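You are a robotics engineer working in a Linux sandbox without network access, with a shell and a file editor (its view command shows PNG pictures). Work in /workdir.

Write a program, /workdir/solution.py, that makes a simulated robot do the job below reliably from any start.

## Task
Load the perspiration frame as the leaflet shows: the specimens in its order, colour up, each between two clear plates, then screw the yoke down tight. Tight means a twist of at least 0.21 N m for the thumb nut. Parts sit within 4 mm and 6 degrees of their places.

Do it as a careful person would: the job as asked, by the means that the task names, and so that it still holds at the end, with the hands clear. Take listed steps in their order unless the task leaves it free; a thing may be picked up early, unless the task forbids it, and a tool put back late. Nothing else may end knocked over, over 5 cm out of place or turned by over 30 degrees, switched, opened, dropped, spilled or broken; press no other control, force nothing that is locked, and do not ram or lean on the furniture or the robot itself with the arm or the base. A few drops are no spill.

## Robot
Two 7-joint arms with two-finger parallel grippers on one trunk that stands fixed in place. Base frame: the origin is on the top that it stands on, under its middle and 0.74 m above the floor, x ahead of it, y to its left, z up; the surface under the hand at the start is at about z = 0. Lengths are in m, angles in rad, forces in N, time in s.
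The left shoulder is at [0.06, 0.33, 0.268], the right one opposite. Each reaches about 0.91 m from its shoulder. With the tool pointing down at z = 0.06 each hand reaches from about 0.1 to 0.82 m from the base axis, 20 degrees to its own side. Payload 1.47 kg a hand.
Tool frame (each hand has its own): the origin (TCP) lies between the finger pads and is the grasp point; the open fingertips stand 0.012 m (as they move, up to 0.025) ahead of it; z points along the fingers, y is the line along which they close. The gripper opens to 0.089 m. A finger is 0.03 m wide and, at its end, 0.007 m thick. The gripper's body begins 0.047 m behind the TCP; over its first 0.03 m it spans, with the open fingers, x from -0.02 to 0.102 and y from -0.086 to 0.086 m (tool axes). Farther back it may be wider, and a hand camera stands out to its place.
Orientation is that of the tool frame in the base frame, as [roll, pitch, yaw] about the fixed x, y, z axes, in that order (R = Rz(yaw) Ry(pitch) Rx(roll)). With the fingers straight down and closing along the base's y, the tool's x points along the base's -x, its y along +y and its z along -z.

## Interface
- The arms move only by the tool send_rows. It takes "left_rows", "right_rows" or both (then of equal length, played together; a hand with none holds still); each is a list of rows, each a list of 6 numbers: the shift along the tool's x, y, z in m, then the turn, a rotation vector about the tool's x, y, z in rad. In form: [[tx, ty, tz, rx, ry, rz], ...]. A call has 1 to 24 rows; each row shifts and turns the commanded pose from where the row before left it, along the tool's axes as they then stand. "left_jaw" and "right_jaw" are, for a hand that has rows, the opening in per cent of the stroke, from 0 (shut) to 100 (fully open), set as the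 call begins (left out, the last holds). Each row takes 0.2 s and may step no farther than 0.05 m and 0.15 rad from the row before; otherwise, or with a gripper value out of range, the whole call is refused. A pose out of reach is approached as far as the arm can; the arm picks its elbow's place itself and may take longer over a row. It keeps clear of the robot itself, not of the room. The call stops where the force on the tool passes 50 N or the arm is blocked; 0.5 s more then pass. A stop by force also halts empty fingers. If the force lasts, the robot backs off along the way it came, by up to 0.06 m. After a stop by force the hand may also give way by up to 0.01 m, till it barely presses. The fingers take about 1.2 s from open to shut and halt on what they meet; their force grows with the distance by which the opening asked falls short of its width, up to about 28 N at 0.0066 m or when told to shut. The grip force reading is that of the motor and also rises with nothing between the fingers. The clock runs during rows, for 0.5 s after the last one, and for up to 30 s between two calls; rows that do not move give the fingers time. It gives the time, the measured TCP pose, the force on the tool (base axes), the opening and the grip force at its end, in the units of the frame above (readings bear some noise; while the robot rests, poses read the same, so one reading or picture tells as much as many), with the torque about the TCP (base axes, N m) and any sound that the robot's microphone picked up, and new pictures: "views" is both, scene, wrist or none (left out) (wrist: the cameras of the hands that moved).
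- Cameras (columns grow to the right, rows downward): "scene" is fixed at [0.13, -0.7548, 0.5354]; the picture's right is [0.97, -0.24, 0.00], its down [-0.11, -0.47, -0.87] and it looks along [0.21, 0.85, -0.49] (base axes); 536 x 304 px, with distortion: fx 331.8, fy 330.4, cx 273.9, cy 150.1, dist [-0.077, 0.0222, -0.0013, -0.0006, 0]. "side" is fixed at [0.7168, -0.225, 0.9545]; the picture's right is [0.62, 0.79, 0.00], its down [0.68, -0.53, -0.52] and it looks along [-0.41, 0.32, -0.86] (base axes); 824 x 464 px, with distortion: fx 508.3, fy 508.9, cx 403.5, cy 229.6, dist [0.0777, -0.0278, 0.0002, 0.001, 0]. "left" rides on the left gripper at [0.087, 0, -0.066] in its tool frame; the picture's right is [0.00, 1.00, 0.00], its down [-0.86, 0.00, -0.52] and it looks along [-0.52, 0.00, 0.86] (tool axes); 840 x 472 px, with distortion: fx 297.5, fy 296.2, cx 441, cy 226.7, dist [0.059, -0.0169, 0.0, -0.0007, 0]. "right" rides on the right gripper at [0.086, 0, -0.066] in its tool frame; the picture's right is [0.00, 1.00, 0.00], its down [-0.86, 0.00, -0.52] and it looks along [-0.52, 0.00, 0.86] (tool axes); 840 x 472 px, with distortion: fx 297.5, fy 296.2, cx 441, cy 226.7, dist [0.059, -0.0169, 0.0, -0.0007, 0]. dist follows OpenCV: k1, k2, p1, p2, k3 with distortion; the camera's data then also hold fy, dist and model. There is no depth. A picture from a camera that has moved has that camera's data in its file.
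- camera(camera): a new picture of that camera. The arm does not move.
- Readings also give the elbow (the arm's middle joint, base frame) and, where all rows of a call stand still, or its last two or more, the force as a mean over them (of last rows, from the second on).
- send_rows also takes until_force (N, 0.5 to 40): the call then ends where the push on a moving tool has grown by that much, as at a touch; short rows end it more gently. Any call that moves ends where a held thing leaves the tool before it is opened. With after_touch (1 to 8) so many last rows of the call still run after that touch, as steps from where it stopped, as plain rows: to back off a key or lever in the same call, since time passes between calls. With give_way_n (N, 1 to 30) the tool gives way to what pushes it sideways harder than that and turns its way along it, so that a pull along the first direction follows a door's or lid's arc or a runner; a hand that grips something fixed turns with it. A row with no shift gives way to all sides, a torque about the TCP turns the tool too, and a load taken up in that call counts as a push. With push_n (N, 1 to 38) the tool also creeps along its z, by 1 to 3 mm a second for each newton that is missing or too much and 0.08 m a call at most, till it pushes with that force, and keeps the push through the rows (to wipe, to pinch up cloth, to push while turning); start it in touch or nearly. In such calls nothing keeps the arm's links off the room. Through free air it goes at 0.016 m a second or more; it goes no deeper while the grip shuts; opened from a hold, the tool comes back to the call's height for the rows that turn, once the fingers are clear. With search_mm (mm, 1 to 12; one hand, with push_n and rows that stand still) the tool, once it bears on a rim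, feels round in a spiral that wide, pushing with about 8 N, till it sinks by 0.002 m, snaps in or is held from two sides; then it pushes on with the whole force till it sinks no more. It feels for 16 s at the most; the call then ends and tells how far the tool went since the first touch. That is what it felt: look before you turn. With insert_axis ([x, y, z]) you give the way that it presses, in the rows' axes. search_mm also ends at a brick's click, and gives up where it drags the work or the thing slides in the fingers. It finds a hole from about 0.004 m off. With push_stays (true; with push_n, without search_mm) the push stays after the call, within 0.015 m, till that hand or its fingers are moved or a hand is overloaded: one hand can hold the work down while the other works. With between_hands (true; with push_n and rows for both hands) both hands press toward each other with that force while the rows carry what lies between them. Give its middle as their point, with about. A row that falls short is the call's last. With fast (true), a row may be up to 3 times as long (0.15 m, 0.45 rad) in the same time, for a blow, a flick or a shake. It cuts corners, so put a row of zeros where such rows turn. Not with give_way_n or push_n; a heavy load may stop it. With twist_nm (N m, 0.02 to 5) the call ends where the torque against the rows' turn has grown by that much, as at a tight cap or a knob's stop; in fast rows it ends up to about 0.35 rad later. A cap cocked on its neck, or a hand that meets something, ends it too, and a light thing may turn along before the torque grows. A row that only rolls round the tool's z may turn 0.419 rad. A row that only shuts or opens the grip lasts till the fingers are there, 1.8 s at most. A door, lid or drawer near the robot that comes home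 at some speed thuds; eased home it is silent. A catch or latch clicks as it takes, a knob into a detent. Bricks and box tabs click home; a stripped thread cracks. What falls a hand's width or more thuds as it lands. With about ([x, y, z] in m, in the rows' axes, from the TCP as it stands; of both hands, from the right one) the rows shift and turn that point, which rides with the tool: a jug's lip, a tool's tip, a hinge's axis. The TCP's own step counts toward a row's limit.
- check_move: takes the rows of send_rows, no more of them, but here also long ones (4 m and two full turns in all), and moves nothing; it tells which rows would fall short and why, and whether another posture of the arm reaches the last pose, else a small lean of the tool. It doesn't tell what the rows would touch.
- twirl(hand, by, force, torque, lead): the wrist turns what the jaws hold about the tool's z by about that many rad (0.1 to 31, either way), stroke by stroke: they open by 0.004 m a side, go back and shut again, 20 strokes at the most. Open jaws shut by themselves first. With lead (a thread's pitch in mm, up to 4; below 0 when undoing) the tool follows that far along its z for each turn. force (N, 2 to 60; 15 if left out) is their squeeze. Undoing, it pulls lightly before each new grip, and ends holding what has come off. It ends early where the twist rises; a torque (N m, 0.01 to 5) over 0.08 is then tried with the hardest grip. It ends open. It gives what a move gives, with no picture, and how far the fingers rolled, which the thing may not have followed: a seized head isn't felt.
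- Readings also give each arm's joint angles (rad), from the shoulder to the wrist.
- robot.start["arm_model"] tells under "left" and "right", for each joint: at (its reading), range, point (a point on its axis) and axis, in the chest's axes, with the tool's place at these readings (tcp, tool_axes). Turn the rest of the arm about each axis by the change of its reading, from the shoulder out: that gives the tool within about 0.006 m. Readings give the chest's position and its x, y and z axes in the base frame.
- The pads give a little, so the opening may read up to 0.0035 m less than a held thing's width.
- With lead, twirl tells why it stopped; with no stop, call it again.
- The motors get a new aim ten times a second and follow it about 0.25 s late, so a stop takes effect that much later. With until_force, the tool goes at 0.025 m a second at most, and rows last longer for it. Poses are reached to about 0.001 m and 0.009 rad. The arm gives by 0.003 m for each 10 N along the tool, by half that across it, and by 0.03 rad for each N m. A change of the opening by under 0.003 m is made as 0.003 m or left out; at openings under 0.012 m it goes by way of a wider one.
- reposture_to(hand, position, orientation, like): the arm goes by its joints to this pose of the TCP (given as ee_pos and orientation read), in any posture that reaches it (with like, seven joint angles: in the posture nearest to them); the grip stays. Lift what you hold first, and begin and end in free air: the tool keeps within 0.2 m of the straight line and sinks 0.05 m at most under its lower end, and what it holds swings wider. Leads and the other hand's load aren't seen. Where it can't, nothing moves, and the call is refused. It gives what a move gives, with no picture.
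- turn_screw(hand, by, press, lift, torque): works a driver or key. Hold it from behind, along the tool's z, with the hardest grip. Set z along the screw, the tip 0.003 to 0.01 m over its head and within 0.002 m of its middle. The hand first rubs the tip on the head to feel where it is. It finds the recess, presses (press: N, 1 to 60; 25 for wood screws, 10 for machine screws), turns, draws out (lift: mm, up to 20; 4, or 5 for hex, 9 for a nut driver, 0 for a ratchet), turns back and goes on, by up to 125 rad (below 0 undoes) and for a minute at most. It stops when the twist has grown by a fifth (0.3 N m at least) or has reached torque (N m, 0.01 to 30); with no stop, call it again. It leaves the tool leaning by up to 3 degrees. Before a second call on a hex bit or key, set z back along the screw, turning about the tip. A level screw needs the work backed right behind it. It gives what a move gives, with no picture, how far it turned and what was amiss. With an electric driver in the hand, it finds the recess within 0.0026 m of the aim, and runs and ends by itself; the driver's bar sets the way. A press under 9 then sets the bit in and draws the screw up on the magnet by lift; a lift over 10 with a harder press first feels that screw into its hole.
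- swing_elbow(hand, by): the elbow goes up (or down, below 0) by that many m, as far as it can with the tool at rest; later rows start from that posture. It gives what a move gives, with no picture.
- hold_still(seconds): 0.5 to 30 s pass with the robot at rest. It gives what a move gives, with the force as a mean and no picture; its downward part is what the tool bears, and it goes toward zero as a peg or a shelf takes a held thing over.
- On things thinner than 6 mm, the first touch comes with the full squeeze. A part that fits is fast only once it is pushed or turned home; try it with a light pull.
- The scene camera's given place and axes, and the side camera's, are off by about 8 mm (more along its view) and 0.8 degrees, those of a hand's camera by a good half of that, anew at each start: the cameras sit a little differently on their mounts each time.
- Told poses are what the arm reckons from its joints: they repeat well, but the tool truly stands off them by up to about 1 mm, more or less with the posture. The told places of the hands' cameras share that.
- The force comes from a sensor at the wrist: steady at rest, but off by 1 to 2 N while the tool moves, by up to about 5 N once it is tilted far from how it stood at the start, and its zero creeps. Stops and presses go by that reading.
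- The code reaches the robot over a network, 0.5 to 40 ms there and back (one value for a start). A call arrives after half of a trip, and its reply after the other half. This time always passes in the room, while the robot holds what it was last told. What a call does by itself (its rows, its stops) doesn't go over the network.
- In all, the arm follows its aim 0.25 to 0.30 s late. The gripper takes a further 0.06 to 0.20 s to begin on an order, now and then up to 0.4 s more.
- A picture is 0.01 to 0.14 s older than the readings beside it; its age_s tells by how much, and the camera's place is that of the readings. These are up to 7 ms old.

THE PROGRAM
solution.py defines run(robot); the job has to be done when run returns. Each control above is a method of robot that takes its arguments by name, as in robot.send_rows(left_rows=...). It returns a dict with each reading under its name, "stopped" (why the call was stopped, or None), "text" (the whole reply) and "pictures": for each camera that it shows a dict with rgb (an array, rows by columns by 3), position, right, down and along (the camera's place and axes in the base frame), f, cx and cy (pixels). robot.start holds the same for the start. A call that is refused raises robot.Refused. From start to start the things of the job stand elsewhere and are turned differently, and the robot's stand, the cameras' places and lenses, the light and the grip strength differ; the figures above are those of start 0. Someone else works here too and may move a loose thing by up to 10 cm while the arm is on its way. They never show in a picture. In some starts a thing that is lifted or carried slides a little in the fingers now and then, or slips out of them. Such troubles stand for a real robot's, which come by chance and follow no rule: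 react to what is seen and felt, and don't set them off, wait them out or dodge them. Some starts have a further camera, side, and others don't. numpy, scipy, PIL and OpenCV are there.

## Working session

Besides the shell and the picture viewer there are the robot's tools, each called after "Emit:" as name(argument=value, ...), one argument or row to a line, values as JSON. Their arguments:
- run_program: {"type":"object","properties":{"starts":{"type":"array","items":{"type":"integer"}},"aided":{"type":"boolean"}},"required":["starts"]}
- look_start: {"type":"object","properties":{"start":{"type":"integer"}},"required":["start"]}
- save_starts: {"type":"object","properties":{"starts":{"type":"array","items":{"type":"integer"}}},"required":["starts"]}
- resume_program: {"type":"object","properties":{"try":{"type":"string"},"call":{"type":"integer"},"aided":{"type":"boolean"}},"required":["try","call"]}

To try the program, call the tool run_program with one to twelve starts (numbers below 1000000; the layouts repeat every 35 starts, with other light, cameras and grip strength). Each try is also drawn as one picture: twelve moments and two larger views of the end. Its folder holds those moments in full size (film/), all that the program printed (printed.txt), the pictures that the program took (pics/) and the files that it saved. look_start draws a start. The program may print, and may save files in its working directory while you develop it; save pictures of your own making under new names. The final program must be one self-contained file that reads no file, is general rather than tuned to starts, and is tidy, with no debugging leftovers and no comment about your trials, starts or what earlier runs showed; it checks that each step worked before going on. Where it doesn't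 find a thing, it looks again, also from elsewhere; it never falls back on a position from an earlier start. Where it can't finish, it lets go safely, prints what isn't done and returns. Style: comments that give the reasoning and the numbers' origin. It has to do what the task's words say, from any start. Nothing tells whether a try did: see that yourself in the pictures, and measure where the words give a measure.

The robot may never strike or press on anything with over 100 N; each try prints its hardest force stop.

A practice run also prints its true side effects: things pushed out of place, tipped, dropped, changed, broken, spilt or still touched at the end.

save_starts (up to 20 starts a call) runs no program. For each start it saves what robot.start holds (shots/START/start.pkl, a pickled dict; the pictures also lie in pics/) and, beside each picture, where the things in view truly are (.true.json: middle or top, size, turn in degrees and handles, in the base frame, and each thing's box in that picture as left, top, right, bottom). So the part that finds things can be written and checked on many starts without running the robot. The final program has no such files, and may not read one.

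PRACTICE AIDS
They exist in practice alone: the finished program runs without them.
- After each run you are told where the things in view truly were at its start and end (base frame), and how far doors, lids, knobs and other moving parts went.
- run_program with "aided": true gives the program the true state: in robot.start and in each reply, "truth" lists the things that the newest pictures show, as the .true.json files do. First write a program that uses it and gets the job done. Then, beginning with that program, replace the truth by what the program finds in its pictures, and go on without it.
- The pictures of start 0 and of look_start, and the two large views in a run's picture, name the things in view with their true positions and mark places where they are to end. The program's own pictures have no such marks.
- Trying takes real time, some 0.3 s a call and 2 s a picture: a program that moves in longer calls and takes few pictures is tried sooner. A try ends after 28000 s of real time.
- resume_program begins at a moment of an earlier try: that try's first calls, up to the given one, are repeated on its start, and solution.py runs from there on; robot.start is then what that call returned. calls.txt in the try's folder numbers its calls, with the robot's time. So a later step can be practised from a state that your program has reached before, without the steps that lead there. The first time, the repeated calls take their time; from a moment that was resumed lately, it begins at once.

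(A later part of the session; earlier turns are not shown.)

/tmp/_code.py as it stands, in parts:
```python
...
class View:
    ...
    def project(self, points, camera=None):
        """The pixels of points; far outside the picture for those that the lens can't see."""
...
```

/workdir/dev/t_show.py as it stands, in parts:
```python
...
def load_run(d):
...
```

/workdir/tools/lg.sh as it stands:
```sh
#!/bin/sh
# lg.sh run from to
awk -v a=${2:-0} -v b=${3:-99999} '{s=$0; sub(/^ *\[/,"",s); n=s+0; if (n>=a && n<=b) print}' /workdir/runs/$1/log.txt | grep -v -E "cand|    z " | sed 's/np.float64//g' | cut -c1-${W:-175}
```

View /workdir/view/a.png

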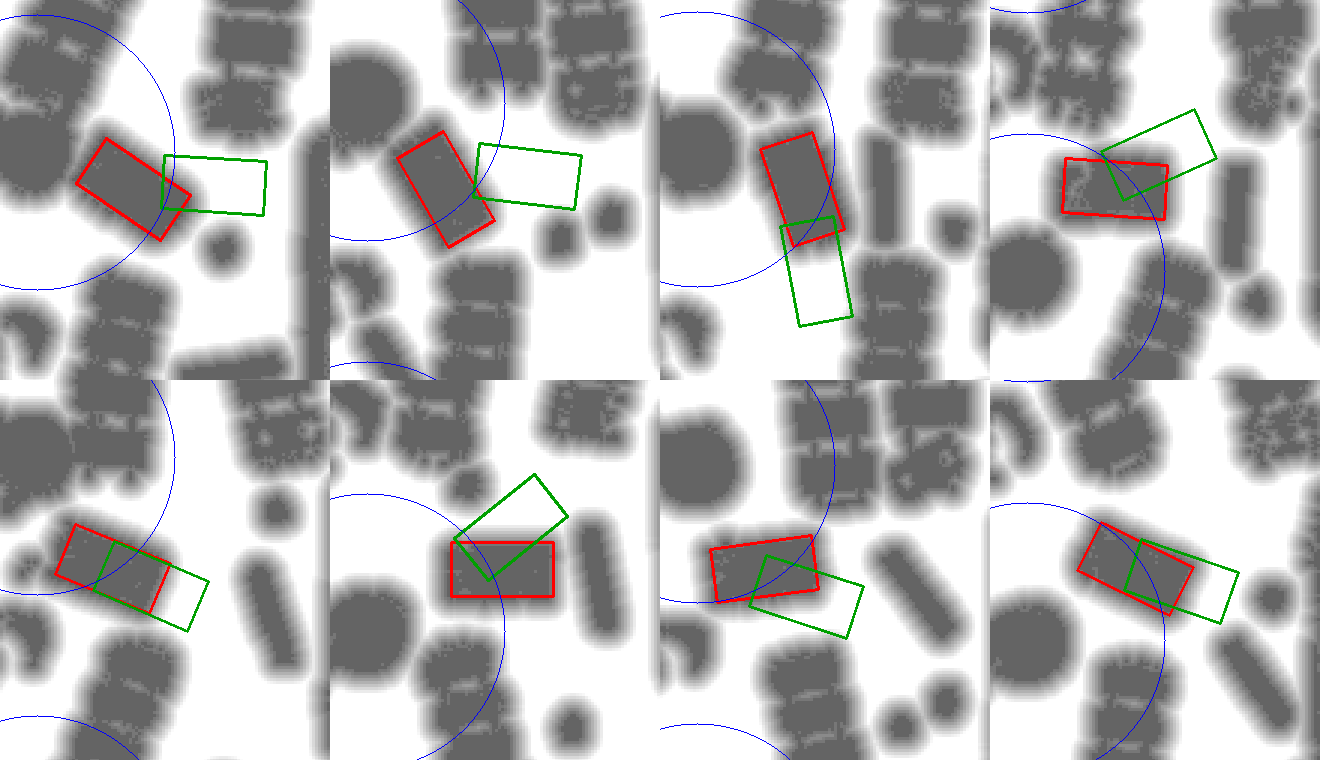

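Emit:
run_program(
  starts=[61,64,56,38],
  aided=true,
)

```text
start 61: the program ran to its end; ended at 150 s after 87 calls; force stops 0; side effects: none; picture: runs/037_start61/film.png
truly, at the start (base frame, m): frame base middle [0.222, 0.264, 0.045], turned 145.0 degrees; acrylic plate middle [0.095, 0.454, 0.015], turned -24.0 degrees; webbing specimen middle [0.184, -0.059, 0.013], turned -13.0 degrees; acrylic plate middle [0.132, 0.536, 0.015], turned -24.0 degrees; webbing specimen middle [0.217, 0.084, 0.013], turned -13.0 degrees; acrylic plate middle [0.169, 0.618, 0.015], turned -24.0 degrees; webbing specimen middle [0.167, -0.13, 0.013], turned -13.0 degrees; acrylic plate middle [0.423, 0.498, 0.015], turned -4.0 degrees; webbing specimen middle [0.201, 0.013, 0.013], turned -13.0 degrees; acrylic plate middle [0.429, 0.588, 0.015], turned -4.0 degrees; pressure plate middle [0.397, 0.407, 0.023], turned 5.0 degrees; yoke bar middle [0.382, -0.034, 0.004], turned -172.0 degrees; thumb nut middle [0.373, 0.168, 0.008], turned -136.0 degrees; thumb nut middle [0.413, -0.161, 0.008], turned 140.0 degrees; leaflet middle [0.606, 0.13, 0.133], turned -90.0 degrees; plate rest middle [0.423, 0.498, 0.006], turned -94.0 degrees
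truly, at the end (base frame, m): frame base middle [0.236, 0.266, 0.045], turned 151.0 degrees; acrylic plate middle [0.095, 0.454, 0.015], turned -24.0 degrees; webbing specimen middle [0.184, -0.059, 0.013], turned -13.0 degrees; acrylic plate middle [0.132, 0.536, 0.015], turned -24.0 degrees; webbing specimen middle [0.217, 0.084, 0.013], turned -13.0 degrees; acrylic plate middle [0.169, 0.618, 0.015], turned -24.0 degrees; webbing specimen middle [0.167, -0.13, 0.013], turned -13.0 degrees; acrylic plate middle [0.423, 0.498, 0.015], turned -4.0 degrees; webbing specimen middle [0.201, 0.013, 0.013], turned -13.0 degrees; acrylic plate middle [0.429, 0.588, 0.015], turned -4.0 degrees; pressure plate middle [0.397, 0.407, 0.023], turned 5.0 degrees; yoke bar middle [0.382, -0.034, 0.004], turned -172.0 degrees; thumb nut middle [0.373, 0.168, 0.008], turned -136.0 degrees; thumb nut middle [0.413, -0.161, 0.008], turned 140.0 degrees; plate rest middle [0.423, 0.498, 0.006], turned -94.0 degrees; plate rest middle [0.132, 0.536, 0.006], turned -114.0 degrees
DONE
real 112

start 64: the program ran to its end; ended at 161 s after 86 calls; force stops 0; side effects: none; picture: runs/037_start64/film.png
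truly, at the start (base frame, m): frame base middle [0.186, 0.191, 0.045], turned 121.0 degrees; acrylic plate middle [0.287, 0.392, 0.015], turned 1.0 degrees; webbing specimen middle [0.246, -0.118, 0.013], turned -5.0 degrees; acrylic plate middle [0.285, 0.482, 0.015], turned 1.0 degrees; webbing specimen middle [0.257, 0.028, 0.013], turned -5.0 degrees; acrylic plate middle [0.283, 0.572, 0.015], turned 1.0 degrees; webbing specimen middle [0.24, -0.19, 0.013], turned -5.0 degrees; acrylic plate middle [0.433, 0.439, 0.015], turned 7.0 degrees; webbing specimen middle [0.252, -0.045, 0.013], turned -5.0 degrees; acrylic plate middle [0.423, 0.529, 0.015], turned 7.0 degrees; pressure plate middle [0.444, 0.35, 0.023], turned 7.0 degrees; yoke bar middle [0.111, -0.12, 0.004], turned -59.0 degrees; thumb nut middle [0.384, 0.106, 0.008], turned 106.0 degrees; thumb nut middle [0.466, 0.138, 0.008], turned -130.0 degrees; plate rest middle [0.433, 0.439, 0.006], turned -83.0 degrees; plate rest middle [0.285, 0.482, 0.006], turned -89.0 degrees
truly, at the end (base frame, m): frame base middle [0.218, 0.202, 0.045], turned 142.0 degrees; acrylic plate middle [0.287, 0.392, 0.015], turned 1.0 degrees; webbing specimen middle [0.246, -0.118, 0.013], turned -5.0 degrees; acrylic plate middle [0.285, 0.482, 0.015], turned 1.0 degrees; webbing specimen middle [0.257, 0.028, 0.013], turned -5.0 degrees; acrylic plate middle [0.283, 0.572, 0.015], turned 1.0 degrees; webbing specimen middle [0.24, -0.19, 0.013], turned -5.0 degrees; acrylic plate middle [0.433, 0.439, 0.015], turned 7.0 degrees; webbing specimen middle [0.252, -0.045, 0.013], turned -5.0 degrees; acrylic plate middle [0.423, 0.529, 0.015], turned 7.0 degrees; pressure plate middle [0.444, 0.35, 0.023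], turned 7.0 degrees; yoke bar middle [0.111, -0.12, 0.004], turned -59.0 degrees; thumb nut middle [0.384, 0.106, 0.008], turned 106.0 degrees; thumb nut middle [0.466, 0.138, 0.008], turned -130.0 degrees; plate rest middle [0.285, 0.482, 0.006], turned -89.0 degrees; plate rest middle [0.433, 0.439, 0.006], turned -83.0 degrees
DONE
real 120

start 56: the program ran to its end; ended at 78 s after 41 calls; force stops 0; side effects: none; picture: runs/037_start56/film.png
truly, at the start (base frame, m): frame base middle [0.239, 0.262, 0.045], turned -72.0 degrees; acrylic plate middle [0.197, 0.446, 0.015], turned -13.0 degrees; webbing specimen middle [0.38, -0.04, 0.013], turned -3.0 degrees; acrylic plate middle [0.217, 0.533, 0.015], turned -13.0 degrees; webbing specimen middle [0.388, 0.106, 0.013], turned -3.0 degrees; acrylic plate middle [0.237, 0.621, 0.015], turned -13.0 degrees; webbing specimen middle [0.375, -0.113, 0.013], turned -3.0 degrees; acrylic plate middle [0.443, 0.497, 0.015], turned -6.0 degrees; webbing specimen middle [0.384, 0.033, 0.013], turned -3.0 degrees; acrylic plate middle [0.452, 0.586, 0.015], turned -6.0 degrees; pressure plate middle [0.433, 0.407, 0.023], turned -6.0 degrees; yoke bar middle [0.367, 0.258, 0.004], turned 92.0 degrees; thumb nut middle [0.484, 0.195, 0.008], turned -31.0 degrees; thumb nut middle [0.541, -0.103, 0.008], turned 80.0 degrees; plate rest middle [0.443, 0.497, 0.006], turned -96.0 degrees; plate rest middle [0.382, -0.004, 0.006], turned -93.0 degrees
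truly, at the end (base frame, m): frame base middle [0.239, 0.262, 0.045], turned -72.0 degrees; acrylic plate middle [0.197, 0.446, 0.015], turned -13.0 degrees; webbing specimen middle [0.38, -0.04, 0.013], turned -3.0 degrees; acrylic plate middle [0.217, 0.533, 0.015], turned -13.0 degrees; webbing specimen middle [0.388, 0.106, 0.013], turned -3.0 degrees; acrylic plate middle [0.237, 0.621, 0.015], turned -13.0 degrees; webbing specimen middle [0.375, -0.113, 0.013], turned -3.0 degrees; acrylic plate middle [0.443, 0.497, 0.015], turned -6.0 degrees; webbing specimen middle [0.384, 0.033, 0.013], turned -3.0 degrees; acrylic plate middle [0.452, 0.586, 0.015], turned -6.0 degrees; pressure plate middle [0.433, 0.407, 0.023], turned -6.0 degrees; yoke bar middle [0.367, 0.258, 0.004], turned 92.0 degrees; thumb nut middle [0.484, 0.195, 0.008], turned -31.0 degrees; thumb nut middle [0.541, -0.103, 0.008], turned 80.0 degrees; plate rest middle [0.217, 0.533, 0.006], turned -103.0 degrees; plate rest middle [0.443, 0.497, 0.006], turned -96.0 degrees
TROUBLE the frame isn't where it was
real 75

start 38: the program ran to its end; ended at 124 s after 56 calls; force stops 0; side effects: none; picture: runs/037_start38/film.png
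truly, at the start (base frame, m): frame base middle [0.28, -0.232, 0.045], turned -180.0 degrees; acrylic plate middle [0.178, -0.001, 0.015], turned -5.0 degrees; webbing specimen middle [0.251, -0.529, 0.013], turned 15.0 degrees; acrylic plate middle [0.185, 0.089, 0.015], turned -5.0 degrees; webbing specimen middle [0.214, -0.388, 0.013], turned 15.0 degrees; acrylic plate middle [0.193, 0.178, 0.015], turned -5.0 degrees; webbing specimen middle [0.269, -0.6, 0.013], turned 15.0 degrees; acrylic plate middle [0.44, 0.122, 0.015], turned -9.0 degrees; webbing specimen middle [0.233, -0.458, 0.013], turned 15.0 degrees; acrylic plate middle [0.454, 0.211, 0.015], turned -9.0 degrees; pressure plate middle [0.426, 0.034, 0.023], turned -9.0 degrees; yoke bar middle [0.447, -0.242, 0.004], turned 100.0 degrees; thumb nut middle [0.403, -0.491, 0.008], turned -144.0 degrees; thumb nut middle [0.23, -0.089, 0.008], turned -85.0 degrees; plate rest middle [0.185, 0.089, 0.006], turned -95.0 degrees; plate rest middle [0.44, 0.122, 0.006], turned -99.0 degrees
truly, at the end (base frame, m): frame base middle [0.288, -0.212, 0.045], turned 166.0 degrees; acrylic plate middle [0.178, -0.001, 0.015], turned -5.0 degrees; webbing specimen middle [0.251, -0.529, 0.013], turned 15.0 degrees; acrylic plate middle [0.185, 0.089, 0.015], turned -5.0 degrees; webbing specimen middle [0.214, -0.388, 0.013], turned 15.0 degrees; acrylic plate middle [0.193, 0.178, 0.015], turned -5.0 degrees; webbing specimen middle [0.269, -0.6, 0.013], turned 15.0 degrees; acrylic plate middle [0.44, 0.122, 0.015], turned -9.0 degrees; webbing specimen middle [0.233, -0.458, 0.013], turned 15.0 degrees; acrylic plate middle [0.454, 0.211, 0.015], turned -9.0 degrees; pressure plate middle [0.426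, 0.034, 0.023], turned -9.0 degrees; yoke bar middle [0.447, -0.242, 0.004], turned 100.0 degrees; thumb nut middle [0.403, -0.491, 0.008], turned -144.0 degrees; thumb nut middle [0.23, -0.089, 0.008], turned -85.0 degrees; plate rest middle [0.242, -0.494, 0.006], turned -75.0 degrees
DONE
real 90
```

```bash
cd /workdir; for s in 61 64 56 38; do echo == $s; grep -A5 "frame gap" runs/037_start$s/log.txt | grep -v "check:" | sed 's/np.float64//g' | cut -c1-170; done; echo; W=170 tools/lg.sh 036_start39 | grep "NOTE\|DROP\|RECOVER\|nut \|LAY\|failed" | cut -c1-165 | tail -62
```

```text
== 61
[43]   NOTE frame gap 0.0077 [-0.2  0.1  0.6] -0.0625 -129.48662130581886 0.15000000000000002
[44]   NOTE frame moved 0.0077 [3.4 0.6 0.8] [-0.8  2.8  0.9 -0.3 -0.   0.1]
[49]   frame 0.88 [-1.6  0.8  0.5  0.9] | true [ 0.5 -2.1] foot 0.6 yaw 0.7 tilt 0
[49]   NOTE hemmed 0.11370614751621735
[52]   frame 0.9 [-0.3 -1.3 -0.3  0. ] | true [ 0.8 -0.8] foot 0.9 yaw 0.7 tilt 0
[55]   NOTE frame gap 0.0077 [1.3 1.1 0.5] -0.0625 -122.96743101921453 0.15000000000000002
[56]   NOTE frame moved 0.0077 [2.9 3.3 0.6] [ 0.8 11.3 -0.6  0.2  0.4 -0.1]
[61]   frame 0.91 [ 0.3 -0.1 -0.8 -0. ] | true [ 1.3 -1.6] foot 0.8 yaw 0.5 tilt 0
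[61]   NOTE hemmed 0.10751178263093812
[64]   frame 0.76 [ 0.2 -1.2 -0.3 -0.1] | true [ 1.1 -0.4] foot 1.1 yaw 0.6 tilt 0
[67]   NOTE frame gap 0.0077 [0.2 0.3 1.1] -0.0625 -133.48067252795863 0.13
[68]   NOTE frame moved 0.0077 [4.7 1.4 0.4] [-0.6  3.7 -0.4 -0.2  0.  -0. ]
[73]   frame 0.91 [-2.3  0.4  0.4  1. ] | true [ 0.3 -1.5] foot 0.7 yaw 0.6 tilt 0
[73]   NOTE hemmed 0.10552640069190751
[76]   frame 0.83 [-0.1 -1.1 -0.4 -0.2] | true [ 0.5 -0.4] foot 1.1 yaw 0.8 tilt 0
[79]   NOTE frame gap 0.0077 [1.5 0.7 1.1] -0.0625 -134.3374921060551 0.13
[80]   NOTE frame moved 0.0077 [3.6 3.1 0.1] [ 0.5  3.8  1.  -0.2  0.1 -0.3]
[85]   frame 0.92 [-1.3 -0.3  0.6  1.6] | true [ 0.6 -2. ] foot 0.5 yaw 0.1 tilt 0
[85]   NOTE hemmed 0.104125138461483
== 64
[41]   NOTE frame gap 0.0076 [-0.3 -0.1  0.2] -0.0625 -91.41893990806565 0.19
[42]   NOTE frame moved 0.0076 [5.  1.7 0.2] [-0.7 17.1  1.3 -0.3 -0.1 -0. ]
[47]   frame 0.9 [ 0.1  2.1 -0.7 -0.9] | true [-0.9 -0. ] foot 0.7 yaw 0.1 tilt 0
[47]   NOTE hemmed 0.10165917667087884
[50]   frame 0.91 [-0.6 -0.5  1.3  0.1] | true [-0.3  0.5] foot -0.6 yaw 0.0 tilt 0
[53]   NOTE frame gap 0.0076 [-1.8 -0.8  0.1] -0.0625 -105.62790087246087 0.17
[54]   NOTE frame moved 0.0076 [ 3.4  1.7 -0.1] [-0.2 12.3  0.1 -0.1  0.2 -0.2]
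[59]   frame 0.98 [-0.3 -1.6 -0.6  1.3] | true [-0.6  0.3] foot 0.6 yaw 0.1 tilt 0
[59]   NOTE hemmed 0.09743989326837652
[62]   frame 0.91 [ 0.   0.3  1.1 -0. ] | true [-0.6 -0. ] foot -0.6 yaw 0.1 tilt 0
[65]   NOTE frame gap 0.0076 [0.1 0.5 0.4] -0.0625 -103.08140995544957 0.17
[66]   NOTE frame moved 0.0076 [2.6 2.8 0.1] [ 0.6 22.3 -0.2  0.   0.1  0.1]
[71]   frame 0.98 [-1.  -2.2  0.1  1.2] | true [0.1 0.8] foot -0.1 yaw -0.5 tilt 0
[71]   NOTE hemmed 0.09052079367718208
[74]   frame 0.89 [0.4 0.7 0.3 0.1] | true [-0.2  0.1] foot -0.4 yaw -0.5 tilt 0
[77]   NOTE frame gap 0.0076 [-0.1  0.1  0.1] -0.0625 -119.20115004017866 0.14
[78]   NOTE frame moved 0.0076 [3.1 1.8 0.2] [-0.7  2.2 -0.3 -0.1 -0.   0.2]
[83]   frame 0.89 [-1.1 -1.5 -0.6  0.9] | true [-0.7  0.3] foot 0.2 yaw -0.4 tilt 0
[83]   NOTE hemmed 0.08975719501021293
== 56
== 38
[44]   NOTE frame gap 0.0076 [-0.6 -0.9 -0.2] -0.0625 66.90154876284701 0.04
[45]   NOTE frame moved 0.0076 [-7.1 -3.7 -0.4] [ -3.9 -35.9   0.8  -0.4  -0.5   0.6]
[50]   frame 0.97 [-5.5 -2.6 -0.3  0.1] | true [-1.  -0.2] foot 0.3 yaw 0.3 tilt 0
[50]   NOTE hemmed 0.015259017360867932

[874]   RECOVER green specimen 2.74 [-150.4   94.    -3.3] [0. 1.] | true [0.8 0.2] foot -0.0 yaw 0.5 tilt 0
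[874] LAY green specimen
[906] LAY clear plate
[951] LAY pressure plate
[992] LAY yoke
[1019] LAY nut
[1022]   size thumb nut 0.98 [ 3.8 -7.6 -1.8  0.4 -0.3 -0. ] | true [2.1 1.1] foot 1.8 yaw 28.0 tilt 0
[1024]   size thumb nut 0.95 [-0.  -0.  -0.5  0.3 -0.3 -0. ] | true [2.1 1.1] foot 0.5 yaw 28.0 tilt 0
[1039]   nut give_way_n [-0.13  0.   -3.21] | true [-1.2 -0.4] foot 0.0 yaw -15.8 tilt 0
[1042] LAY nut
[1054]   RECOVER thumb nut 2.2 [  97.  -228.     0.5] [-1.  1.] | true [ 0.3 -0.5] foot 0.3 yaw -1.1 tilt 0
[1060]   NOTE slide thumb nut False [-18.3    8.08   0.  ] [724.   37.   44.2 165.3 -34.9  42.2] [ 0.17  0.58  0.27  1.71 -0.35  0.38  0.25] | true [ 0.3 -0.5] foot 
[1068]   size thumb nut 0.1 [17.7 -0.8 11.2  0.  -0.  -0. ] | true [-1.1 -6.8] foot -10.7 yaw -1.1 tilt 0
[1070]   size thumb nut 0.1 [-0.  -2.5  3.   0.  -0.1 -0. ] | true [16.6 -5.1] foot -2.7 yaw -1.1 tilt 0
[1076]   NOTE the thumb nut has slipped out of the fingers
[1076]   DROPPED thumb nut [ 677.2   -4.6  139.6 -178.4   22.1    1. ]
[1089]   RECOVER thumb nut 2.74 [ 110.9 -184.6    4.9] [-0. -1.] | true [-0.4 -1. ] foot 1.1 yaw -29.4 tilt 180
[1089] LAY nut
[1092]   size thumb nut 0.98 [-0.9 -0.6  0.3  0.2  0.8 -0. ] | true [ 0.4 -0.4] foot 0.8 yaw -29.4 tilt 180
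[1094]   size thumb nut 0.55 [-1.2  0.1 -0.8  0.   0.5 -0. ] | true [ 1.7 -0.3] foot 0.8 yaw -29.4 tilt 180
[1119]   NOTE the nut doesn't go onto its stud
[1126]   NOTE set aside [ 433.  -201.8   -0.6] 0.0268
[1131] LAY nut
[1134]   size thumb nut 0.88 [-1.  -0.1  0.1  0.   0.8  0. ] | true [1.3 1. ] foot -0.1 yaw -29.8 tilt 180
[1136]   size thumb nut 0.52 [-0.4 -0.5  0.7  0.2  0.4 -0. ] | true [1.7 1.5] foot -0.7 yaw -29.8 tilt 180
[1137]   NOTE look again thumb nut
[1151]   RECOVER thumb nut 2.78 [-67.1 111.4  -1.5] [ 0. -1.] | true [ 0.1 -0.5] foot 1.5 yaw 53.4 tilt 180
[1154]   size thumb nut 0.95 [-0.2  0.3  0.2  0.7 -0.5 -0. ] | true [ 0.4 -0.7] foot 1.3 yaw 53.4 tilt 180
[1156]   size thumb nut 0.57 [-0.1  0.6  0.5  0.3 -0.1  0. ] | true [ 0.4 -1.2] foot -0.5 yaw 53.4 tilt 180
[1171]   nut give_way_n [ -0.13   0.47 -11.78] | true [1.8 0.6] foot 0.4 yaw 9.2 tilt 180
[1172]   nut search_mm [  0.37   1.87 -11.98] | true [2.3 1. ] foot 0.6 yaw 14.2 tilt 179
[1180]   nut give_way_n [0.41 0.06 0.19] | true [2.  1.1] foot 0.4 yaw 14.1 tilt 180
[1181]   nut search_mm [  0.41   2.56 -12.11] | true [2.3 1.1] foot 0.7 yaw 14.1 tilt 180
[1189]   nut give_way_n [ 0.16 -0.44 -0.14] | true [2.5 0.8] foot 0.7 yaw 14.0 tilt 179
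[1190]   nut search_mm [  0.06   2.66 -12.14] | true [2.5 1. ] foot 0.7 yaw 14.1 tilt 179
[1191]   NOTE the nut doesn't go onto its stud
[1198]   NOTE set aside [ 433.3 -202.9   -0.5] 0.0267
[1203] LAY nut
[1206]   size thumb nut 0.9 [ 0.6 -0.4  0.2  0.1  0.7 -0. ] | true [1.7 1.6] foot -0.2 yaw 14.1 tilt 179
[1208]   size thumb nut 0.32 [-0.2 -0.4  0.6  0.   0.4 -0. ] | true [1.9 2. ] foot -0.6 yaw 14.1 tilt 179
[1209]   NOTE look again thumb nut
[1223]   RECOVER thumb nut 2.8 [-69.9 111.8  -1.1] [-2. -1.] | true [0.9 1. ] foot 1.2 yaw 14.1 tilt 179
[1226]   size thumb nut 0.88 [-0.4 -0.6  0.3  0.1  0.6 -0. ] | true [1.3 1.6] foot 0.9 yaw 14.1 tilt 179
[1228]   size thumb nut 0.42 [-0.3 -0.3  0.6  0.1  0.3 -0. ] | true [1.8 2. ] foot -0.6 yaw 14.1 tilt 179
[1242]   nut give_way_n [ 0.13 -0.66  6.3 ] | true [7.3 1.7] foot -6.6 yaw 14.3 tilt 178
[1243]   nut search_mm [-2.97 -1.16  6.4 ] | true [7.8 1.7] foot -6.8 yaw 14.4 tilt 178
[1250]   nut give_way_n [ 0.86 -0.83  7.98] | true [11.3  1.2] foot -12.5 yaw 14.9 tilt 167
[1251]   nut search_mm [ 1.46 -2.13  7.78] | true [11.1  1.6] foot -13.3 yaw 15.8 tilt 167
[1258]   nut give_way_n [ 0.49 -0.78  7.45] | true [11.5  1.6] foot -13.9 yaw 15.8 tilt 163
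[1259]   nut search_mm [-0.71  0.12  7.65] | true [11.1  0.9] foot -14.1 yaw 16.1 tilt 163
[1260]   NOTE the left hand falls short
[1267]   NOTE set aside [ 430.2 -192.9   12.9] 0.0302
[1280]   RECOVER thumb nut 2.78 [-66.  111.2  -1.3] [ 1. -1.] | true [ 0.3 -1. ] foot 1.3 yaw 80.9 tilt 180
[1283] LAY nut
[1286]   size thumb nut 0.82 [ 0.5  0.   0.2  0.1 -0.7 -0. ] | true [-0.1 -1. ] foot 1.0 yaw 80.9 tilt 180
[1288]   size thumb nut 0.48 [ 0.1  0.4  0.7  0.  -0.3 -0. ] | true [-0.3 -1.3] foot -0.7 yaw 80.9 tilt 180
[1303]   nut give_way_n [ 0.44 -0.04  0.33] | true [1.9 0.9] foot 0.2 yaw 80.6 tilt 180
[1304]   nut search_mm [  0.04   1.26 -12.07] | true [2.2 1.2] foot 0.6 yaw 78.6 tilt 180
[1313]   nut give_way_n [ -0.14   0.82 -12.37] | true [2.2 1.3] foot 0.8 yaw 77.1 tilt 180
[1314]   nut search_mm [ -0.84   0.82 -12.67] | true [2.1 1.1] foot 0.1 yaw 75.4 tilt 179
[1323]   NOTE the nut doesn't go onto its stud
[1330]   NOTE set aside [ 433.2 -202.2   -0.6] 0.0268
```

```bash
cd /workdir; cat dev/p2c_fit.py dev/p2d_fallen.py; cat dev/t_v.py
```

```text
# ----------------------------------------------------------------------------------------------
# Measuring a part to a fraction of a millimetre
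# ----------------------------------------------------------------------------------------------
def circle(x, z, radius, count):
    angles = np.arange(count) * 2 * np.pi / count
    ring = np.c_[np.cos(angles), np.sin(angles), 0 * angles]
    return (x, 0, z) + radius * ring, ring


def wireframe(kind, eye):
    """Points on the edges of a part that show from eye (given in the part's axes), and the
    level direction square to the edge at each. The chamfer shows as part of a side. A side
    that faces the eye ends at its foot, which the eye can't make out on a clear plate."""
    if kind is NUT:
        foot, outward = circle(0, NUT_HUB, kind.width / 2, 40)
        top = circle(0, kind.thickness - 0.0002, kind.width / 2 - kind.chamfer, 40)[0]
        facing = ((eye - foot) * outward).sum(1, keepdims=True) > 0
        pieces = [(np.where(facing, foot, top), outward),
                  circle(0, kind.thickness, NUT_BORE / 2, 32)]
        return tuple(np.vstack(a) for a in zip(*pieces))
    pieces = []
    for axis, sign in itertools.product((0, 1), (1, -1)):
        out, run = np.roll((kind.length / 2, kind.width / 2), -axis)
        outward, along = sign * np.eye(3)[axis], np.eye(3)[1 - axis]
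        count = 44 if kind is FRAME else 24         # of a loaded frame only the corners may show
        line = out * outward + np.linspace(-1, 1, count)[:, None] * (run - 0.002) * along
        top = line + (0, 0, kind.thickness) - kind.chamfer * outward
        foot = line + (0, 0, kind.chamfer)
        sight = eye - out * outward
        spread = sight @ outward / (sight @ sight) * kind.thickness    # the side's width in rad
        if spread <= 0 or kind is PLATE:
            edges = [top]
        else:       # under four pixels apart, the two edges blur into one
            edges = [top, foot] if spread > 0.013 else [(top + foot) / 2]
        pieces += [(edge, np.tile(outward, (len(edge), 1))) for edge in edges]
    if kind is YOKE:
        pieces += [circle(x, kind.thickness, YOKE_BORE / 2, 16) for x in (STUD_X, -STUD_X)]
    return tuple(np.vstack(a) for a in zip(*pieces))


class Edges:
    """How sharply the colour changes across a part's outline, for each point of the outline
    and each offset from it in half pixels."""

    def __init__(self, view, kind, pose, spans):
        eye = apply(inverse(pose), view.camera[:3, 3])
        points, outward = wireframe(kind, eye)
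        pixels = view.project(apply(pose, points))
        along = view.project(apply(pose, points + 1e-4 * np.cross(outward, (0, 0, 1)))) - pixels
        along /= np.linalg.norm(along, axis=1, keepdims=True) + 1e-9
        across = along[:, ::-1] * (1, -1)        # outward, for a part seen from above
        # Pixels across the edge for each m or rad that the part moves by.
        rates = np.stack([((view.project(apply(pose @ nudge(step), points)) - pixels) * across)
                          .sum(1) / 1e-4 for step in 1e-4 * np.eye(6)], 1)
        self.reach = int(2 * min(70, (np.abs(rates) @ spans).max()) + 24)
        offsets = np.arange(-self.reach - 2, self.reach + 3) / 2
        lines = pixels[:, None] + offsets[:, None] * across[:, None]
        reads = [view.read(lines + k * along[:, None]) for k in (-1.5, 0, 1.5)]
        colours = np.mean([np.exp(c) for c, _ in reads], axis=0)
        free = reads[1][1][:, 4:] & reads[1][1][:, :-4]
        fall = colours[:, :-4] - colours[:, 4:]
        self.slope = np.linalg.norm(fall, axis=-1) * free
        if kind in SPECIMENS:       # mostly where its colour ends: steel may glint beside it
            self.slope = 1.5 * np.abs(hue(fall)) * free + 0.2 * self.slope
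        elif kind is PLATE:         # a side that shows is darker than the face
            self.slope *= (fall.sum(-1) > 0) | (((eye - points) * outward).sum(1) < 0)[:, None]
        # Grain makes steps of up to 4 % of the brightness; a plate's edge makes 10 to 30 %.
        step = np.maximum(self.slope / np.linalg.norm(colours[:, 2:-2], axis=-1) - 0.04, 0)
        ridge = self.slope >= cv2.dilate(self.slope, np.ones((1, 5)))
        self.ridges = (ridge * step / (step + 0.06)).astype(np.float32)
        if kind in SPECIMENS:       # its stitches make edges too, but with webbing beyond them
            webbing = has_hue(np.log(colours[:, 2:-2]), kind.hue, 0.2, 20).astype(np.float32)
            self.ridges *= np.roll(cv2.blur(webbing, (13, 1)), -12, 1) < 0.4
        self.shown = free[:, self.reach]
        self.points, self.outward, self.pixels = points, outward, pixels
        self.across, self.rates = across, rates

    def best_change(self, spans, blur):
        """The change of pose, from a grid, that brings the most points onto edges. Returns
        the grid's steps as well."""
        steps = blur / np.percentile(np.abs(self.rates), 90, axis=0).clip(1)
        axes = [np.arange(-n, n + 1) * step for step, n in zip(steps, np.rint(spans / steps))]
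        changes = np.stack(np.meshgrid(*axes), -1).reshape(-1, 6).astype(np.float32)
        spread = np.max([np.roll(self.ridges, k, 1) * (1 - (k / (2 * blur + 1)) ** 2)
                         for k in range(-2 * blur, 2 * blur + 1)], axis=0)
        spread[:, [0, -1]] = 0
        score = np.zeros(len(changes))
        for profile, rate in zip(spread, self.rates):
            score += profile.take(np.rint(2 * changes @ rate).astype(int) + self.reach, mode="clip")
        score -= 2 * ((changes / np.maximum(spans, steps)) ** 2).sum(1)     # ties go to the nearer
        return changes[score.argmax()], steps

    def offsets(self, within=2.5):
        """The offset in pixels of the clearest edge close to each point, and its weight."""
        near = np.arange(-int(2 * within), int(2 * within) + 1)
        weighed = self.ridges[:, self.reach + near] * (1 - (near / (2 * within + 1)) ** 2)
        rows, at = np.arange(len(weighed)), self.reach + near[weighed.argmax(1)]
        before, top, after = (self.slope[rows, at + k] for k in (-1, 0, 1))
        between_cells = 0.5 * (before - after) / np.minimum(before - 2 * top + after, -1e-6)
        return (at - self.reach + between_cells.clip(-1, 1)) / 2, weighed.max(1) * self.shown


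def polish(views, kind, pose, play):
    """Draw a part's outline onto the edges next to it, by least squares within the play. Returns
    the pose and the share of the outline that bears it out."""
    moved, play = np.zeros(6), np.array(play, float)
    for tolerance in (4.0, 2.5, 1.5, 1.0, 0.8):
        edges = [Edges(view, kind, pose, np.zeros(6)) for view in views]
        offsets, weights = np.hstack([e.offsets(tolerance + 1.5) for e in edges])
        weights = weights / (1 + (offsets / tolerance) ** 2) ** 2
        rates = np.vstack([e.rates for e in edges]) * play
        normal = rates.T * weights @ rates + np.eye(6)
        change = np.linalg.solve(normal, rates.T @ (weights * offsets) - moved)
        pose, moved = pose @ nudge(change * play), moved + change
    # Both the length and the width have to be borne out, by eight points each at the least.
    hits = (np.abs(offsets) < 1.2) & (weights > 0.12)
    groups = np.vstack([e.shown[:, None] & (np.abs(e.outward[:, :2]) > 0.7) for e in edges]).T
    return pose, min(hits[group].sum() / max(8, group.sum()) for group in groups)


def measure(view, kind, pose, spans, play=(0,) * 6):
    """Fit a part's outline to a view. The pose may be off by spans (shifts and turns in the
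    part's axes), which a grid is searched for, and by the smaller play."""
    spans, play = np.array(spans, float), np.maximum(spans, play)
    for blur in (3, 1):
        change, steps = Edges(view, kind, pose, spans).best_change(spans, blur)
        pose, spans = pose @ nudge(change), np.minimum(spans, 1.5 * steps)
    return polish([view], kind, pose, play)


def fit_mount(arm, views, poses):
    """The camera's place on the tool with which the frame's outline, as fitted in each view
    by itself, comes out at one level place in all of them. Returns the two places, and what
    is left of the misfit in pixels."""
    marks = []
    for view, pose in zip(views, poses):
        edges = Edges(view, FRAME, pose, np.zeros(6))
        offsets, weights = edges.offsets()
        good = (weights > 0.3) & (np.abs(offsets) < 1.2)
        seen = edges.pixels + offsets[:, None] * edges.across
        # A fit may have the frame either way round.
        turn = flat_pose(0, 0, 0, np.pi * np.rint((heading(pose) - heading(poses[0])) / np.pi))
        marks.append((view, apply(turn, edges.points[good]), seen[good], edges.across[good]))

    def misfit(unknown):
        frame, mount = flat_pose(*unknown[6:8], 0, unknown[8]), arm.mount @ nudge(unknown[:6])
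        errors = [((view.project(apply(frame, points), view.tool @ mount) - seen) * across).sum(1)
                  for view, points, seen, across in marks]
        # The mount is off by some 4 mm and 0.4 degrees. The two dozen points of a side share
        # the arm's own error of half a pixel, so against that each is worth only 2.5 pixels.
        return np.concatenate(errors + [2.5 * unknown[:6] / np.repeat((0.004, 0.007), 3)])

    guess = np.r_[np.zeros(6), poses[0][:2, 3], heading(poses[0])]
    result = least_squares(misfit, guess, x_scale=0.001)
    return (arm.mount @ nudge(result.x[:6]), flat_pose(*result.x[6:8], 0, result.x[8]),
            np.percentile(np.abs(result.fun), 80))


# ----------------------------------------------------------------------------------------------
# Finding a part that has fallen, and may lie tilted on anything
# ----------------------------------------------------------------------------------------------
FOUND = 1.2     # of 3: a point each for the fitted outline, the edges and the colour


class Clues:
    """What a view says for and against poses of a part, as maps that are quick to read."""

    def __init__(self, view, kind, others):
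        self.view, self.kind = view, kind
        colours = view.log - view.arm.cast
        strength = np.abs(hue(colours))
        if kind is PLATE:           # against it speaks only the bare top; the rest may shine through
            bare = (strength < 0.08) & (colours.mean(-1) < view.arm.shade + 0.35)
            face = np.where(has_hue(colours, kind.hue, 0.08, 20) & (strength < 0.5), 1, -0.1 - bare)
        elif kind is PRESSURE_PLATE:
            face = np.where(strength < 0.1, (colours.mean(-1) - view.arm.shade) / 0.5 - 0.4, -1)
        elif kind is BACK:
            face = np.where(is_cream(view, colours), 1, -1)
        else:
            face = np.where(has_hue(colours, kind.hue, 0.25), 1, -1)
        ceiling = np.ones(face.shape, np.float32)
        for box in others:          # their colours are accounted for
            cv2.fillConvexPoly(ceiling, view.hull(box), 0.1)
        self.face = face.clip(-1, ceiling).astype(np.float32) * view.free
        self.dark = np.clip((view.arm.shade - colours.mean(-1)) / 0.2, -1, 1) * (strength < 0.1)
        slopes = np.stack([cv2.Sobel(view.log, -1, 1 - axis, axis, scale=0.25) for axis in (0, 1)])
        turned = [np.linalg.norm(np.tensordot((-np.sin(a), np.cos(a)), slopes, 1), axis=-1) / 3 ** 0.5
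                  for a in np.arange(8) * np.pi / 8]
        free = cv2.erode(view.free, np.ones((3, 3)))
        self.sharp = [np.clip((turned[k] - 0.7 * turned[k - 4] - 0.03) / 0.08, 0, 1) * free
                      for k in range(8)]
        self.edges = None
        along = np.linspace(-0.4, 0.4, 6) * (0.4 if kind is NUT else 1)     # four short tangents
        outline = [(side, k) for side in (-0.5, 0.5) for k in along]
        outline += [(k, side) for side, k in outline]
        inside = list(itertools.product(along, (-0.3, 0.3)))
        self.points = np.c_[np.array(outline + inside) * (kind.length, kind.width),
                            np.full(36, kind.thickness)]
        if kind is PRESSURE_PLATE:
            self.points = np.vstack([self.points, [(x, 0, BOSS_TOP) for x in (BOSS_X, -BOSS_X)]])

    def blur(self, radius):
        wide = np.ones((2 * (radius // 2) + 1,) * 2)
        self.edges = np.stack([cv2.GaussianBlur(cv2.dilate(edge, wide), (0, 0), radius / 2)
                               for edge in self.sharp])

    def score(self, places, turns):
        """Up to 1 for an outline that lies on edges of its own direction, and as much for a
        face that covers the part's colour and no other."""
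        pixels = self.view.project(self.points @ turns.transpose(0, 2, 1) + places[:, None])
        column, row = np.rint(pixels).astype(int).clip(0, np.subtract(self.face.shape, 1)[::-1]).T
        runs = pixels[:, 5:24:6] - pixels[:, 0:24:6]
        direction = np.rint(np.arctan2(runs[..., 1], runs[..., 0]) * 8 / np.pi).astype(int) % 8
        sides = self.edges[direction.T.repeat(6, 0), row[:24], column[:24]].reshape(4, 6, -1).mean(1)
        sight = self.view.camera[:3, 3] - places
        facing = (turns[:, :, 2] * sight).sum(1) / np.linalg.norm(sight, axis=1)
        face = self.face[row[24:36], column[24:36]].mean(0)
        if self.kind is PRESSURE_PLATE:
            face = (face + self.dark[row[36:], column[36:]].mean(0)) / 2
        return (0.75 * sides.mean(0) + 0.25 * sides.min(0) + face) * facing.clip(0.01) ** 0.5


def locate(views, kind, place, others, ground, hints):
    """The part within 0.15 m of a place that the views agree on best. Random poses that keep
    above the ground are scored on blurred edges, and the best of them climb on ever sharper
    ones. The hints are likely poses, which are weighed in any case."""
    if not views:
        return Part(kind, make_pose(place))
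    clues = [Clues(view, kind, others) for view in views]
    dice = np.random.default_rng(0)
    underside = np.array(list(itertools.product(*np.outer((kind.length, kind.width),
                                                          (-0.5, 0, 0.5)), [0])))

    def height(places, turns):
        points = underside @ turns.transpose(0, 2, 1) + places[:, None]
        return (points[..., 2] - ground(points)).min(1)

    def score(places, turns):
        return sum(clue.score(places, turns) for clue in clues) / len(clues)

    count = 50000
    tilts = dice.normal(size=(count, 3)) * dice.choice((0.03, 0.2, 0.5), (count, 1)) * (1, 1, 0)
    yaws = dice.uniform(0, np.pi, (count, 1)) * (0, 0, 1)
    turns = (Rotation.from_rotvec(tilts) * Rotation.from_rotvec(yaws)).as_matrix()
    places = np.c_[place[:2] + dice.uniform(-0.15, 0.15, (count, 2)), np.zeros(count)]
    places[:, 2] = 0.07 * dice.random(count) ** 3 - height(places, turns)
    for radius, keep, step in ((9, 240, 0.006), (5, 120, 0.003), (3, 60, 0.002), (1, 40, 0.001)):
        for clue in clues:
            clue.blur(radius)
        best = np.argsort(-score(places, turns))[:keep]
        places, turns = places[best], turns[best]
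        for _ in range(10):
            moves = dice.normal(size=(keep, 24, 6)) * step * dice.random((keep, 24, 1))
            moves[:, 0] = 0
            spins = Rotation.from_rotvec(moves[..., 3:].reshape(-1, 3) * (45, 25, 20))
            turns = turns.repeat(24, 0) @ spins.as_matrix()
            places = (places[:, None] + moves[..., :3]).reshape(-1, 3)
            places[:, 2] += np.maximum(0, -0.002 - height(places, turns))
            best = score(places, turns).reshape(keep, 24).argmax(1) + 24 * np.arange(keep)
            places, turns = places[best], turns[best]
    poses = list(hints)
    for k in np.argsort(-score(places, turns)):
        if all(np.linalg.norm(places[k] - p[:3, 3]) + 0.05 * np.linalg.norm(turns[k, :, 2] - p[:3, 2])
               > 0.004 for p in poses):
            poses.append(make_pose(places[k], turns[k]))
    found = []
    for pose in poses[:len(hints) + 8]:
        pose, support = polish(views, kind, pose, (.002, .002, .002, .05, .03, .03 * (kind is not NUT)))
        single = pose[None, :3, 3], pose[None, :3, :3]
        log('    cand', round(support, 2), round(score(*single)[0], 2), six(pose)[:3], np.degrees(np.arcsin(pose[2, :2])))  #DBG
        if height(*single) > -0.003:
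            found.append(Part(kind, pose, support + score(*single)[0], fallen=True))
    return max(found, key=lambda part: part.score, default=Part(kind, make_pose(place)))
import sys; sys.path.insert(0,'/workdir/dev')
from t_show import *
# usage: t_v.py out run:call run:call ...
ims=[]; R={}
for a in sys.argv[2:]:
    r,n=a.split(':'); d='/workdir/runs/'+r
    if d not in R: R[d]=load_run(d)
    v=R[d][int(n)]; im=cv2.imread(v.file); cv2.putText(im,a,(5,20),0,.6,(0,255,255),2); ims.append(im)
while len(ims)%2: ims.append(ims[0]*0)
cv2.imwrite('/workdir/view/'+sys.argv[1]+'.png',np.vstack([np.hstack(ims[i:i+2]) for i in range(0,len(ims),2)]))
```

```bash
cd /workdir; cat dev/t_show.py | head -40; grep -n "def looks_like" -A22 dev/p2b_find.py; cat > /tmp/nv.py <<'E'
import sys; sys.path.insert(0,'/workdir/dev')
from t_show import *
R=load_run('/workdir/runs/036_start39'); ims=[]
for n in (1022,1024,1092,1094,1134,1136):
    v=R[n]; im=cv2.imread(v.file); t=min((t for t in v.truth if t['name']=='thumb nut'),key=lambda t:np.linalg.norm(np.array(t['centre'])-v.tool[:3,3])); u=v.project(np.array([t['centre']]))[0].astype(int)
    s=45 if n in(1022,1092,1134) else 90
    c=cv2.resize(im[max(0,u[1]-s):u[1]+s,u[0]-s:u[0]+s],(360,360),interpolation=cv2.INTER_CUBIC); cv2.putText(c,str(n),(5,20),0,.6,(0,255,255),2); ims.append(c)
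cv2.imwrite('/workdir/view/a.png',np.vstack([np.hstack(ims[0::2]),np.hstack(ims[1::2])]))
E
python3 /tmp/nv.py
```

```text
import sys; sys.path.insert(0,'/workdir/dev')
from t_fit import *
import re
def load_run(d):
    vs=run_views(g,d)
    for a in {v.arm for v in vs}:
        m=top_colour([v for v in vs if v.arm is a and v.meta['tag']=='look_around']); a.cast=m-m.mean(); a.shade=m.mean()
    for l in open(d+'/log.txt' if os.path.exists(d+'/log.txt') else d+'/printed.txt'):
        m=re.search(r'calibrated (\w+) \S+ \[(.*?)\]',l)
        if m:
            x=np.array(m[2].split(),float); a=[v.arm for v in vs if v.arm.side==m[1]][0]; a.mount=a.mount@nudge(np.r_[x[:3]/1000,np.radians(x[3:])])
    return {v.meta['n']:v for v in vs}
def crop(v,items,box=(270,10),k=2,size=(300,400)):
    im=cv2.resize(bgr(v),None,fx=k,fy=k,interpolation=cv2.INTER_CUBIC)
    for kd,p in items: draw(im,v,kd,p,k)
    return im[k*box[1]:k*(box[1]+size[1]),k*box[0]:k*(box[0]+size[0])]
def load_resumed(d,sd,n):
    """views of a resumed try; sd,n: folder and key of the dumped state"""
    S=pickle.load(open(sd+'/states.pkl','rb'))[n]; L=pickle.load(open(d+'/log.pkl','rb')); rd=dict(S['start'])
    arms={c:Arm(Fake(S['start']),rd,c) for c in('left','right')}
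    for a,(m,c,t) in zip(arms.values(),S['arms']): a.mount,a.calibrated,a.cast=m,c,t
    out={}
    for c in arms:
        Lc=[l for l in L if l['cam']==c and l['n']>0]; fs=sorted(glob.glob(f"{d}/pics/*_{c}.png"))[-len(Lc):]
        for l,f in zip(Lc,fs):
            rd.update(l['state']); v=View(arms[c],dict(l,rgb=cv2.imread(f)[...,::-1])); v.meta=l; v.file=f; out[l['n']]=v
    return out,S
98:def looks_like(view, kind, pose):
99-    """Whether the colours on a part's face are those of its kind."""
100-    xs, ys = np.linspace(-0.42, 0.42, 21) * kind.length, np.linspace(-0.35, 0.35, 9) * kind.width
101-    colours, free = view.patch(pose, xs, ys, kind.thickness)
102-    if free.mean() < 0.7:
103-        return False
104-    level = colours.mean(-1)
105-    grey = (np.abs(hue(colours)) < 0.1)[free].mean()
106-    if kind is FRAME:       # the ends stay bare when it is loaded
107-        return (np.abs(hue(colours[:, [0, -1]])) < 0.12).mean() > 0.7
108-    if kind is BACK:
109-        return is_cream(view, colours)[free].mean() > 0.6
110-    if kind in (PLATE, PRESSURE_PLATE):
111-        spots = [view.patch(pose, x + np.linspace(-0.004, 0.004, 3), np.linspace(-0.004, 0.004, 3),
112-                            BOSS_TOP - 0.004)[0] for x in (-BOSS_X, BOSS_X)]
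113-        bosses = all(np.median(spot) < np.percentile(level[free], 75) - 0.3
114-                     and np.median(np.abs(hue(spot))) < 0.1 for spot in spots)
115-        if kind is PRESSURE_PLATE:
116-            return bosses and grey > 0.7
117-        # Where a lamp is mirrored in it, a clear plate is white.
118-        teal = has_hue(colours, kind.hue, 0.06, 20) & (np.abs(hue(colours)) < 0.35)
119-        return not bosses and teal[free].mean() > max(0.1, 0.8 - grey)
120-    return has_hue(colours, kind.hue, 0.25)[free].mean() > 0.6Traceback (most recent call last):
  File "/tmp/nv.py", line 5, in <module>
    v=R[n]; im=cv2.imread(v.file); t=min((t for t in v.truth if t['name']=='thumb nut'),key=lambda t:np.linalg.norm(np.array(t['centre'])-v.tool[:3,3])); u=v.project(np.array([t['centre']]))[0].astype(int)
                                                     ^^^^^^^
AttributeError: 'View' object has no attribute 'truth'
```

View /workdir/view/a.png

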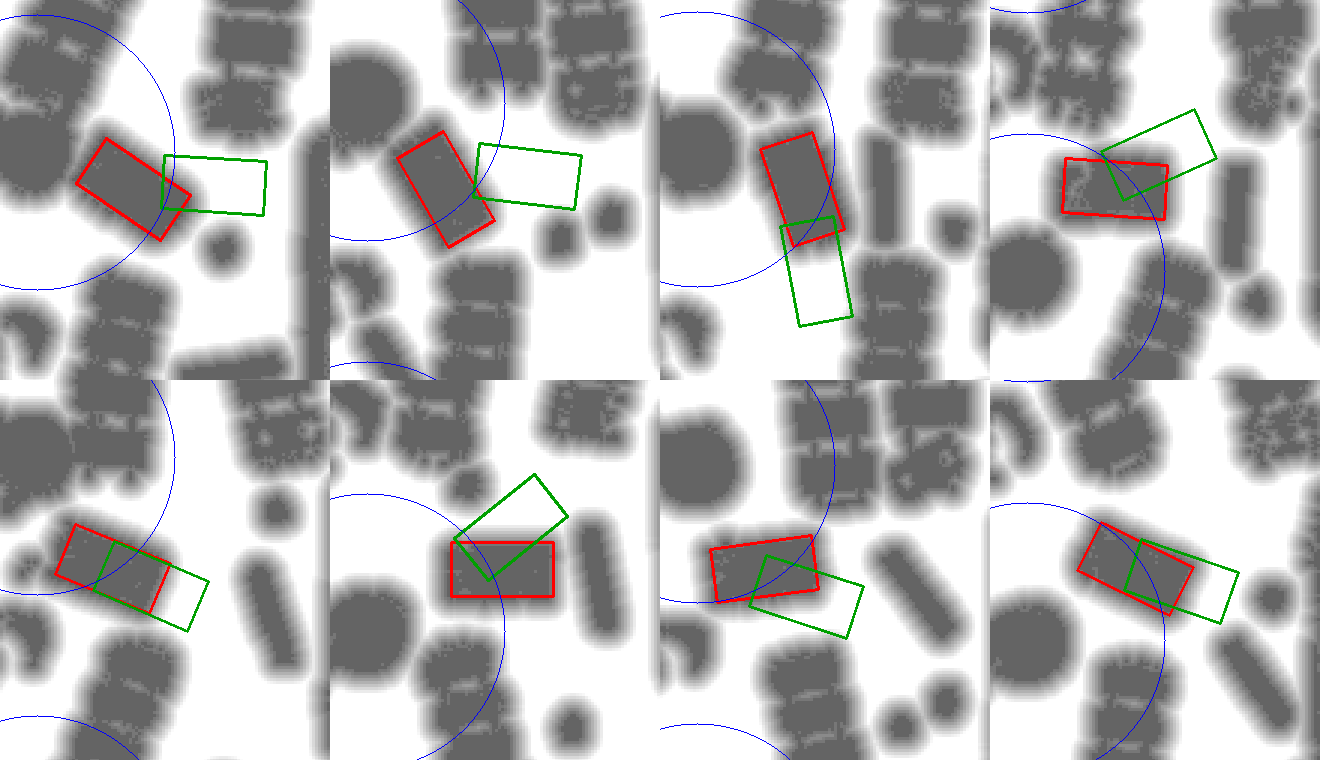

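```bash
cd /workdir; sed -i "s/v.truth/v.meta['truth']/" /tmp/nv.py; python3 /tmp/nv.py
```

```text
Traceback (most recent call last):
  File "/tmp/nv.py", line 5, in <module>
    v=R[n]; im=cv2.imread(v.file); t=min((t for t in v.meta['truth'] if t['name']=='thumb nut'),key=lambda t:np.linalg.norm(np.array(t['centre'])-v.tool[:3,3])); u=v.project(np.array([t['centre']]))[0].astype(int)
                                     ~~~^^^^^^^^^^^^^^^^^^^^^^^^^^^^^^^^^^^^^^^^^^^^^^^^^^^^^^^^^^^^^^^^^^^^^^^^^^^^^^^^^^^^^^^^^^^^^^^^^^^^^^^^^^^^^^^^^^^^^^^^
ValueError: min() iterable argument is empty
```

```bash
cd /workdir; cat > /tmp/nv.py <<'E'
import sys; sys.path.insert(0,'/workdir/dev')
from t_show import *
R=load_run('/workdir/runs/036_start39'); ims=[]
for n in (1022,1024,1092,1094,1134,1136):
    v=R[n]; im=cv2.imread(v.file); u=v.project(np.array([np.r_[v.tool[:2,3],.008]]))[0].astype(int)
    s=50 if n in(1022,1092,1134) else 90
    c=cv2.resize(im[max(0,u[1]-s):u[1]+s,u[0]-s:u[0]+s],(360,360),interpolation=cv2.INTER_CUBIC); cv2.putText(c,str(n),(5,20),0,.6,(0,255,255),2); ims.append(c)
cv2.imwrite('/workdir/view/a.png',np.vstack([np.hstack(ims[0::2]),np.hstack(ims[1::2])]))
E
python3 /tmp/nv.py
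```

```text
(no output)
```

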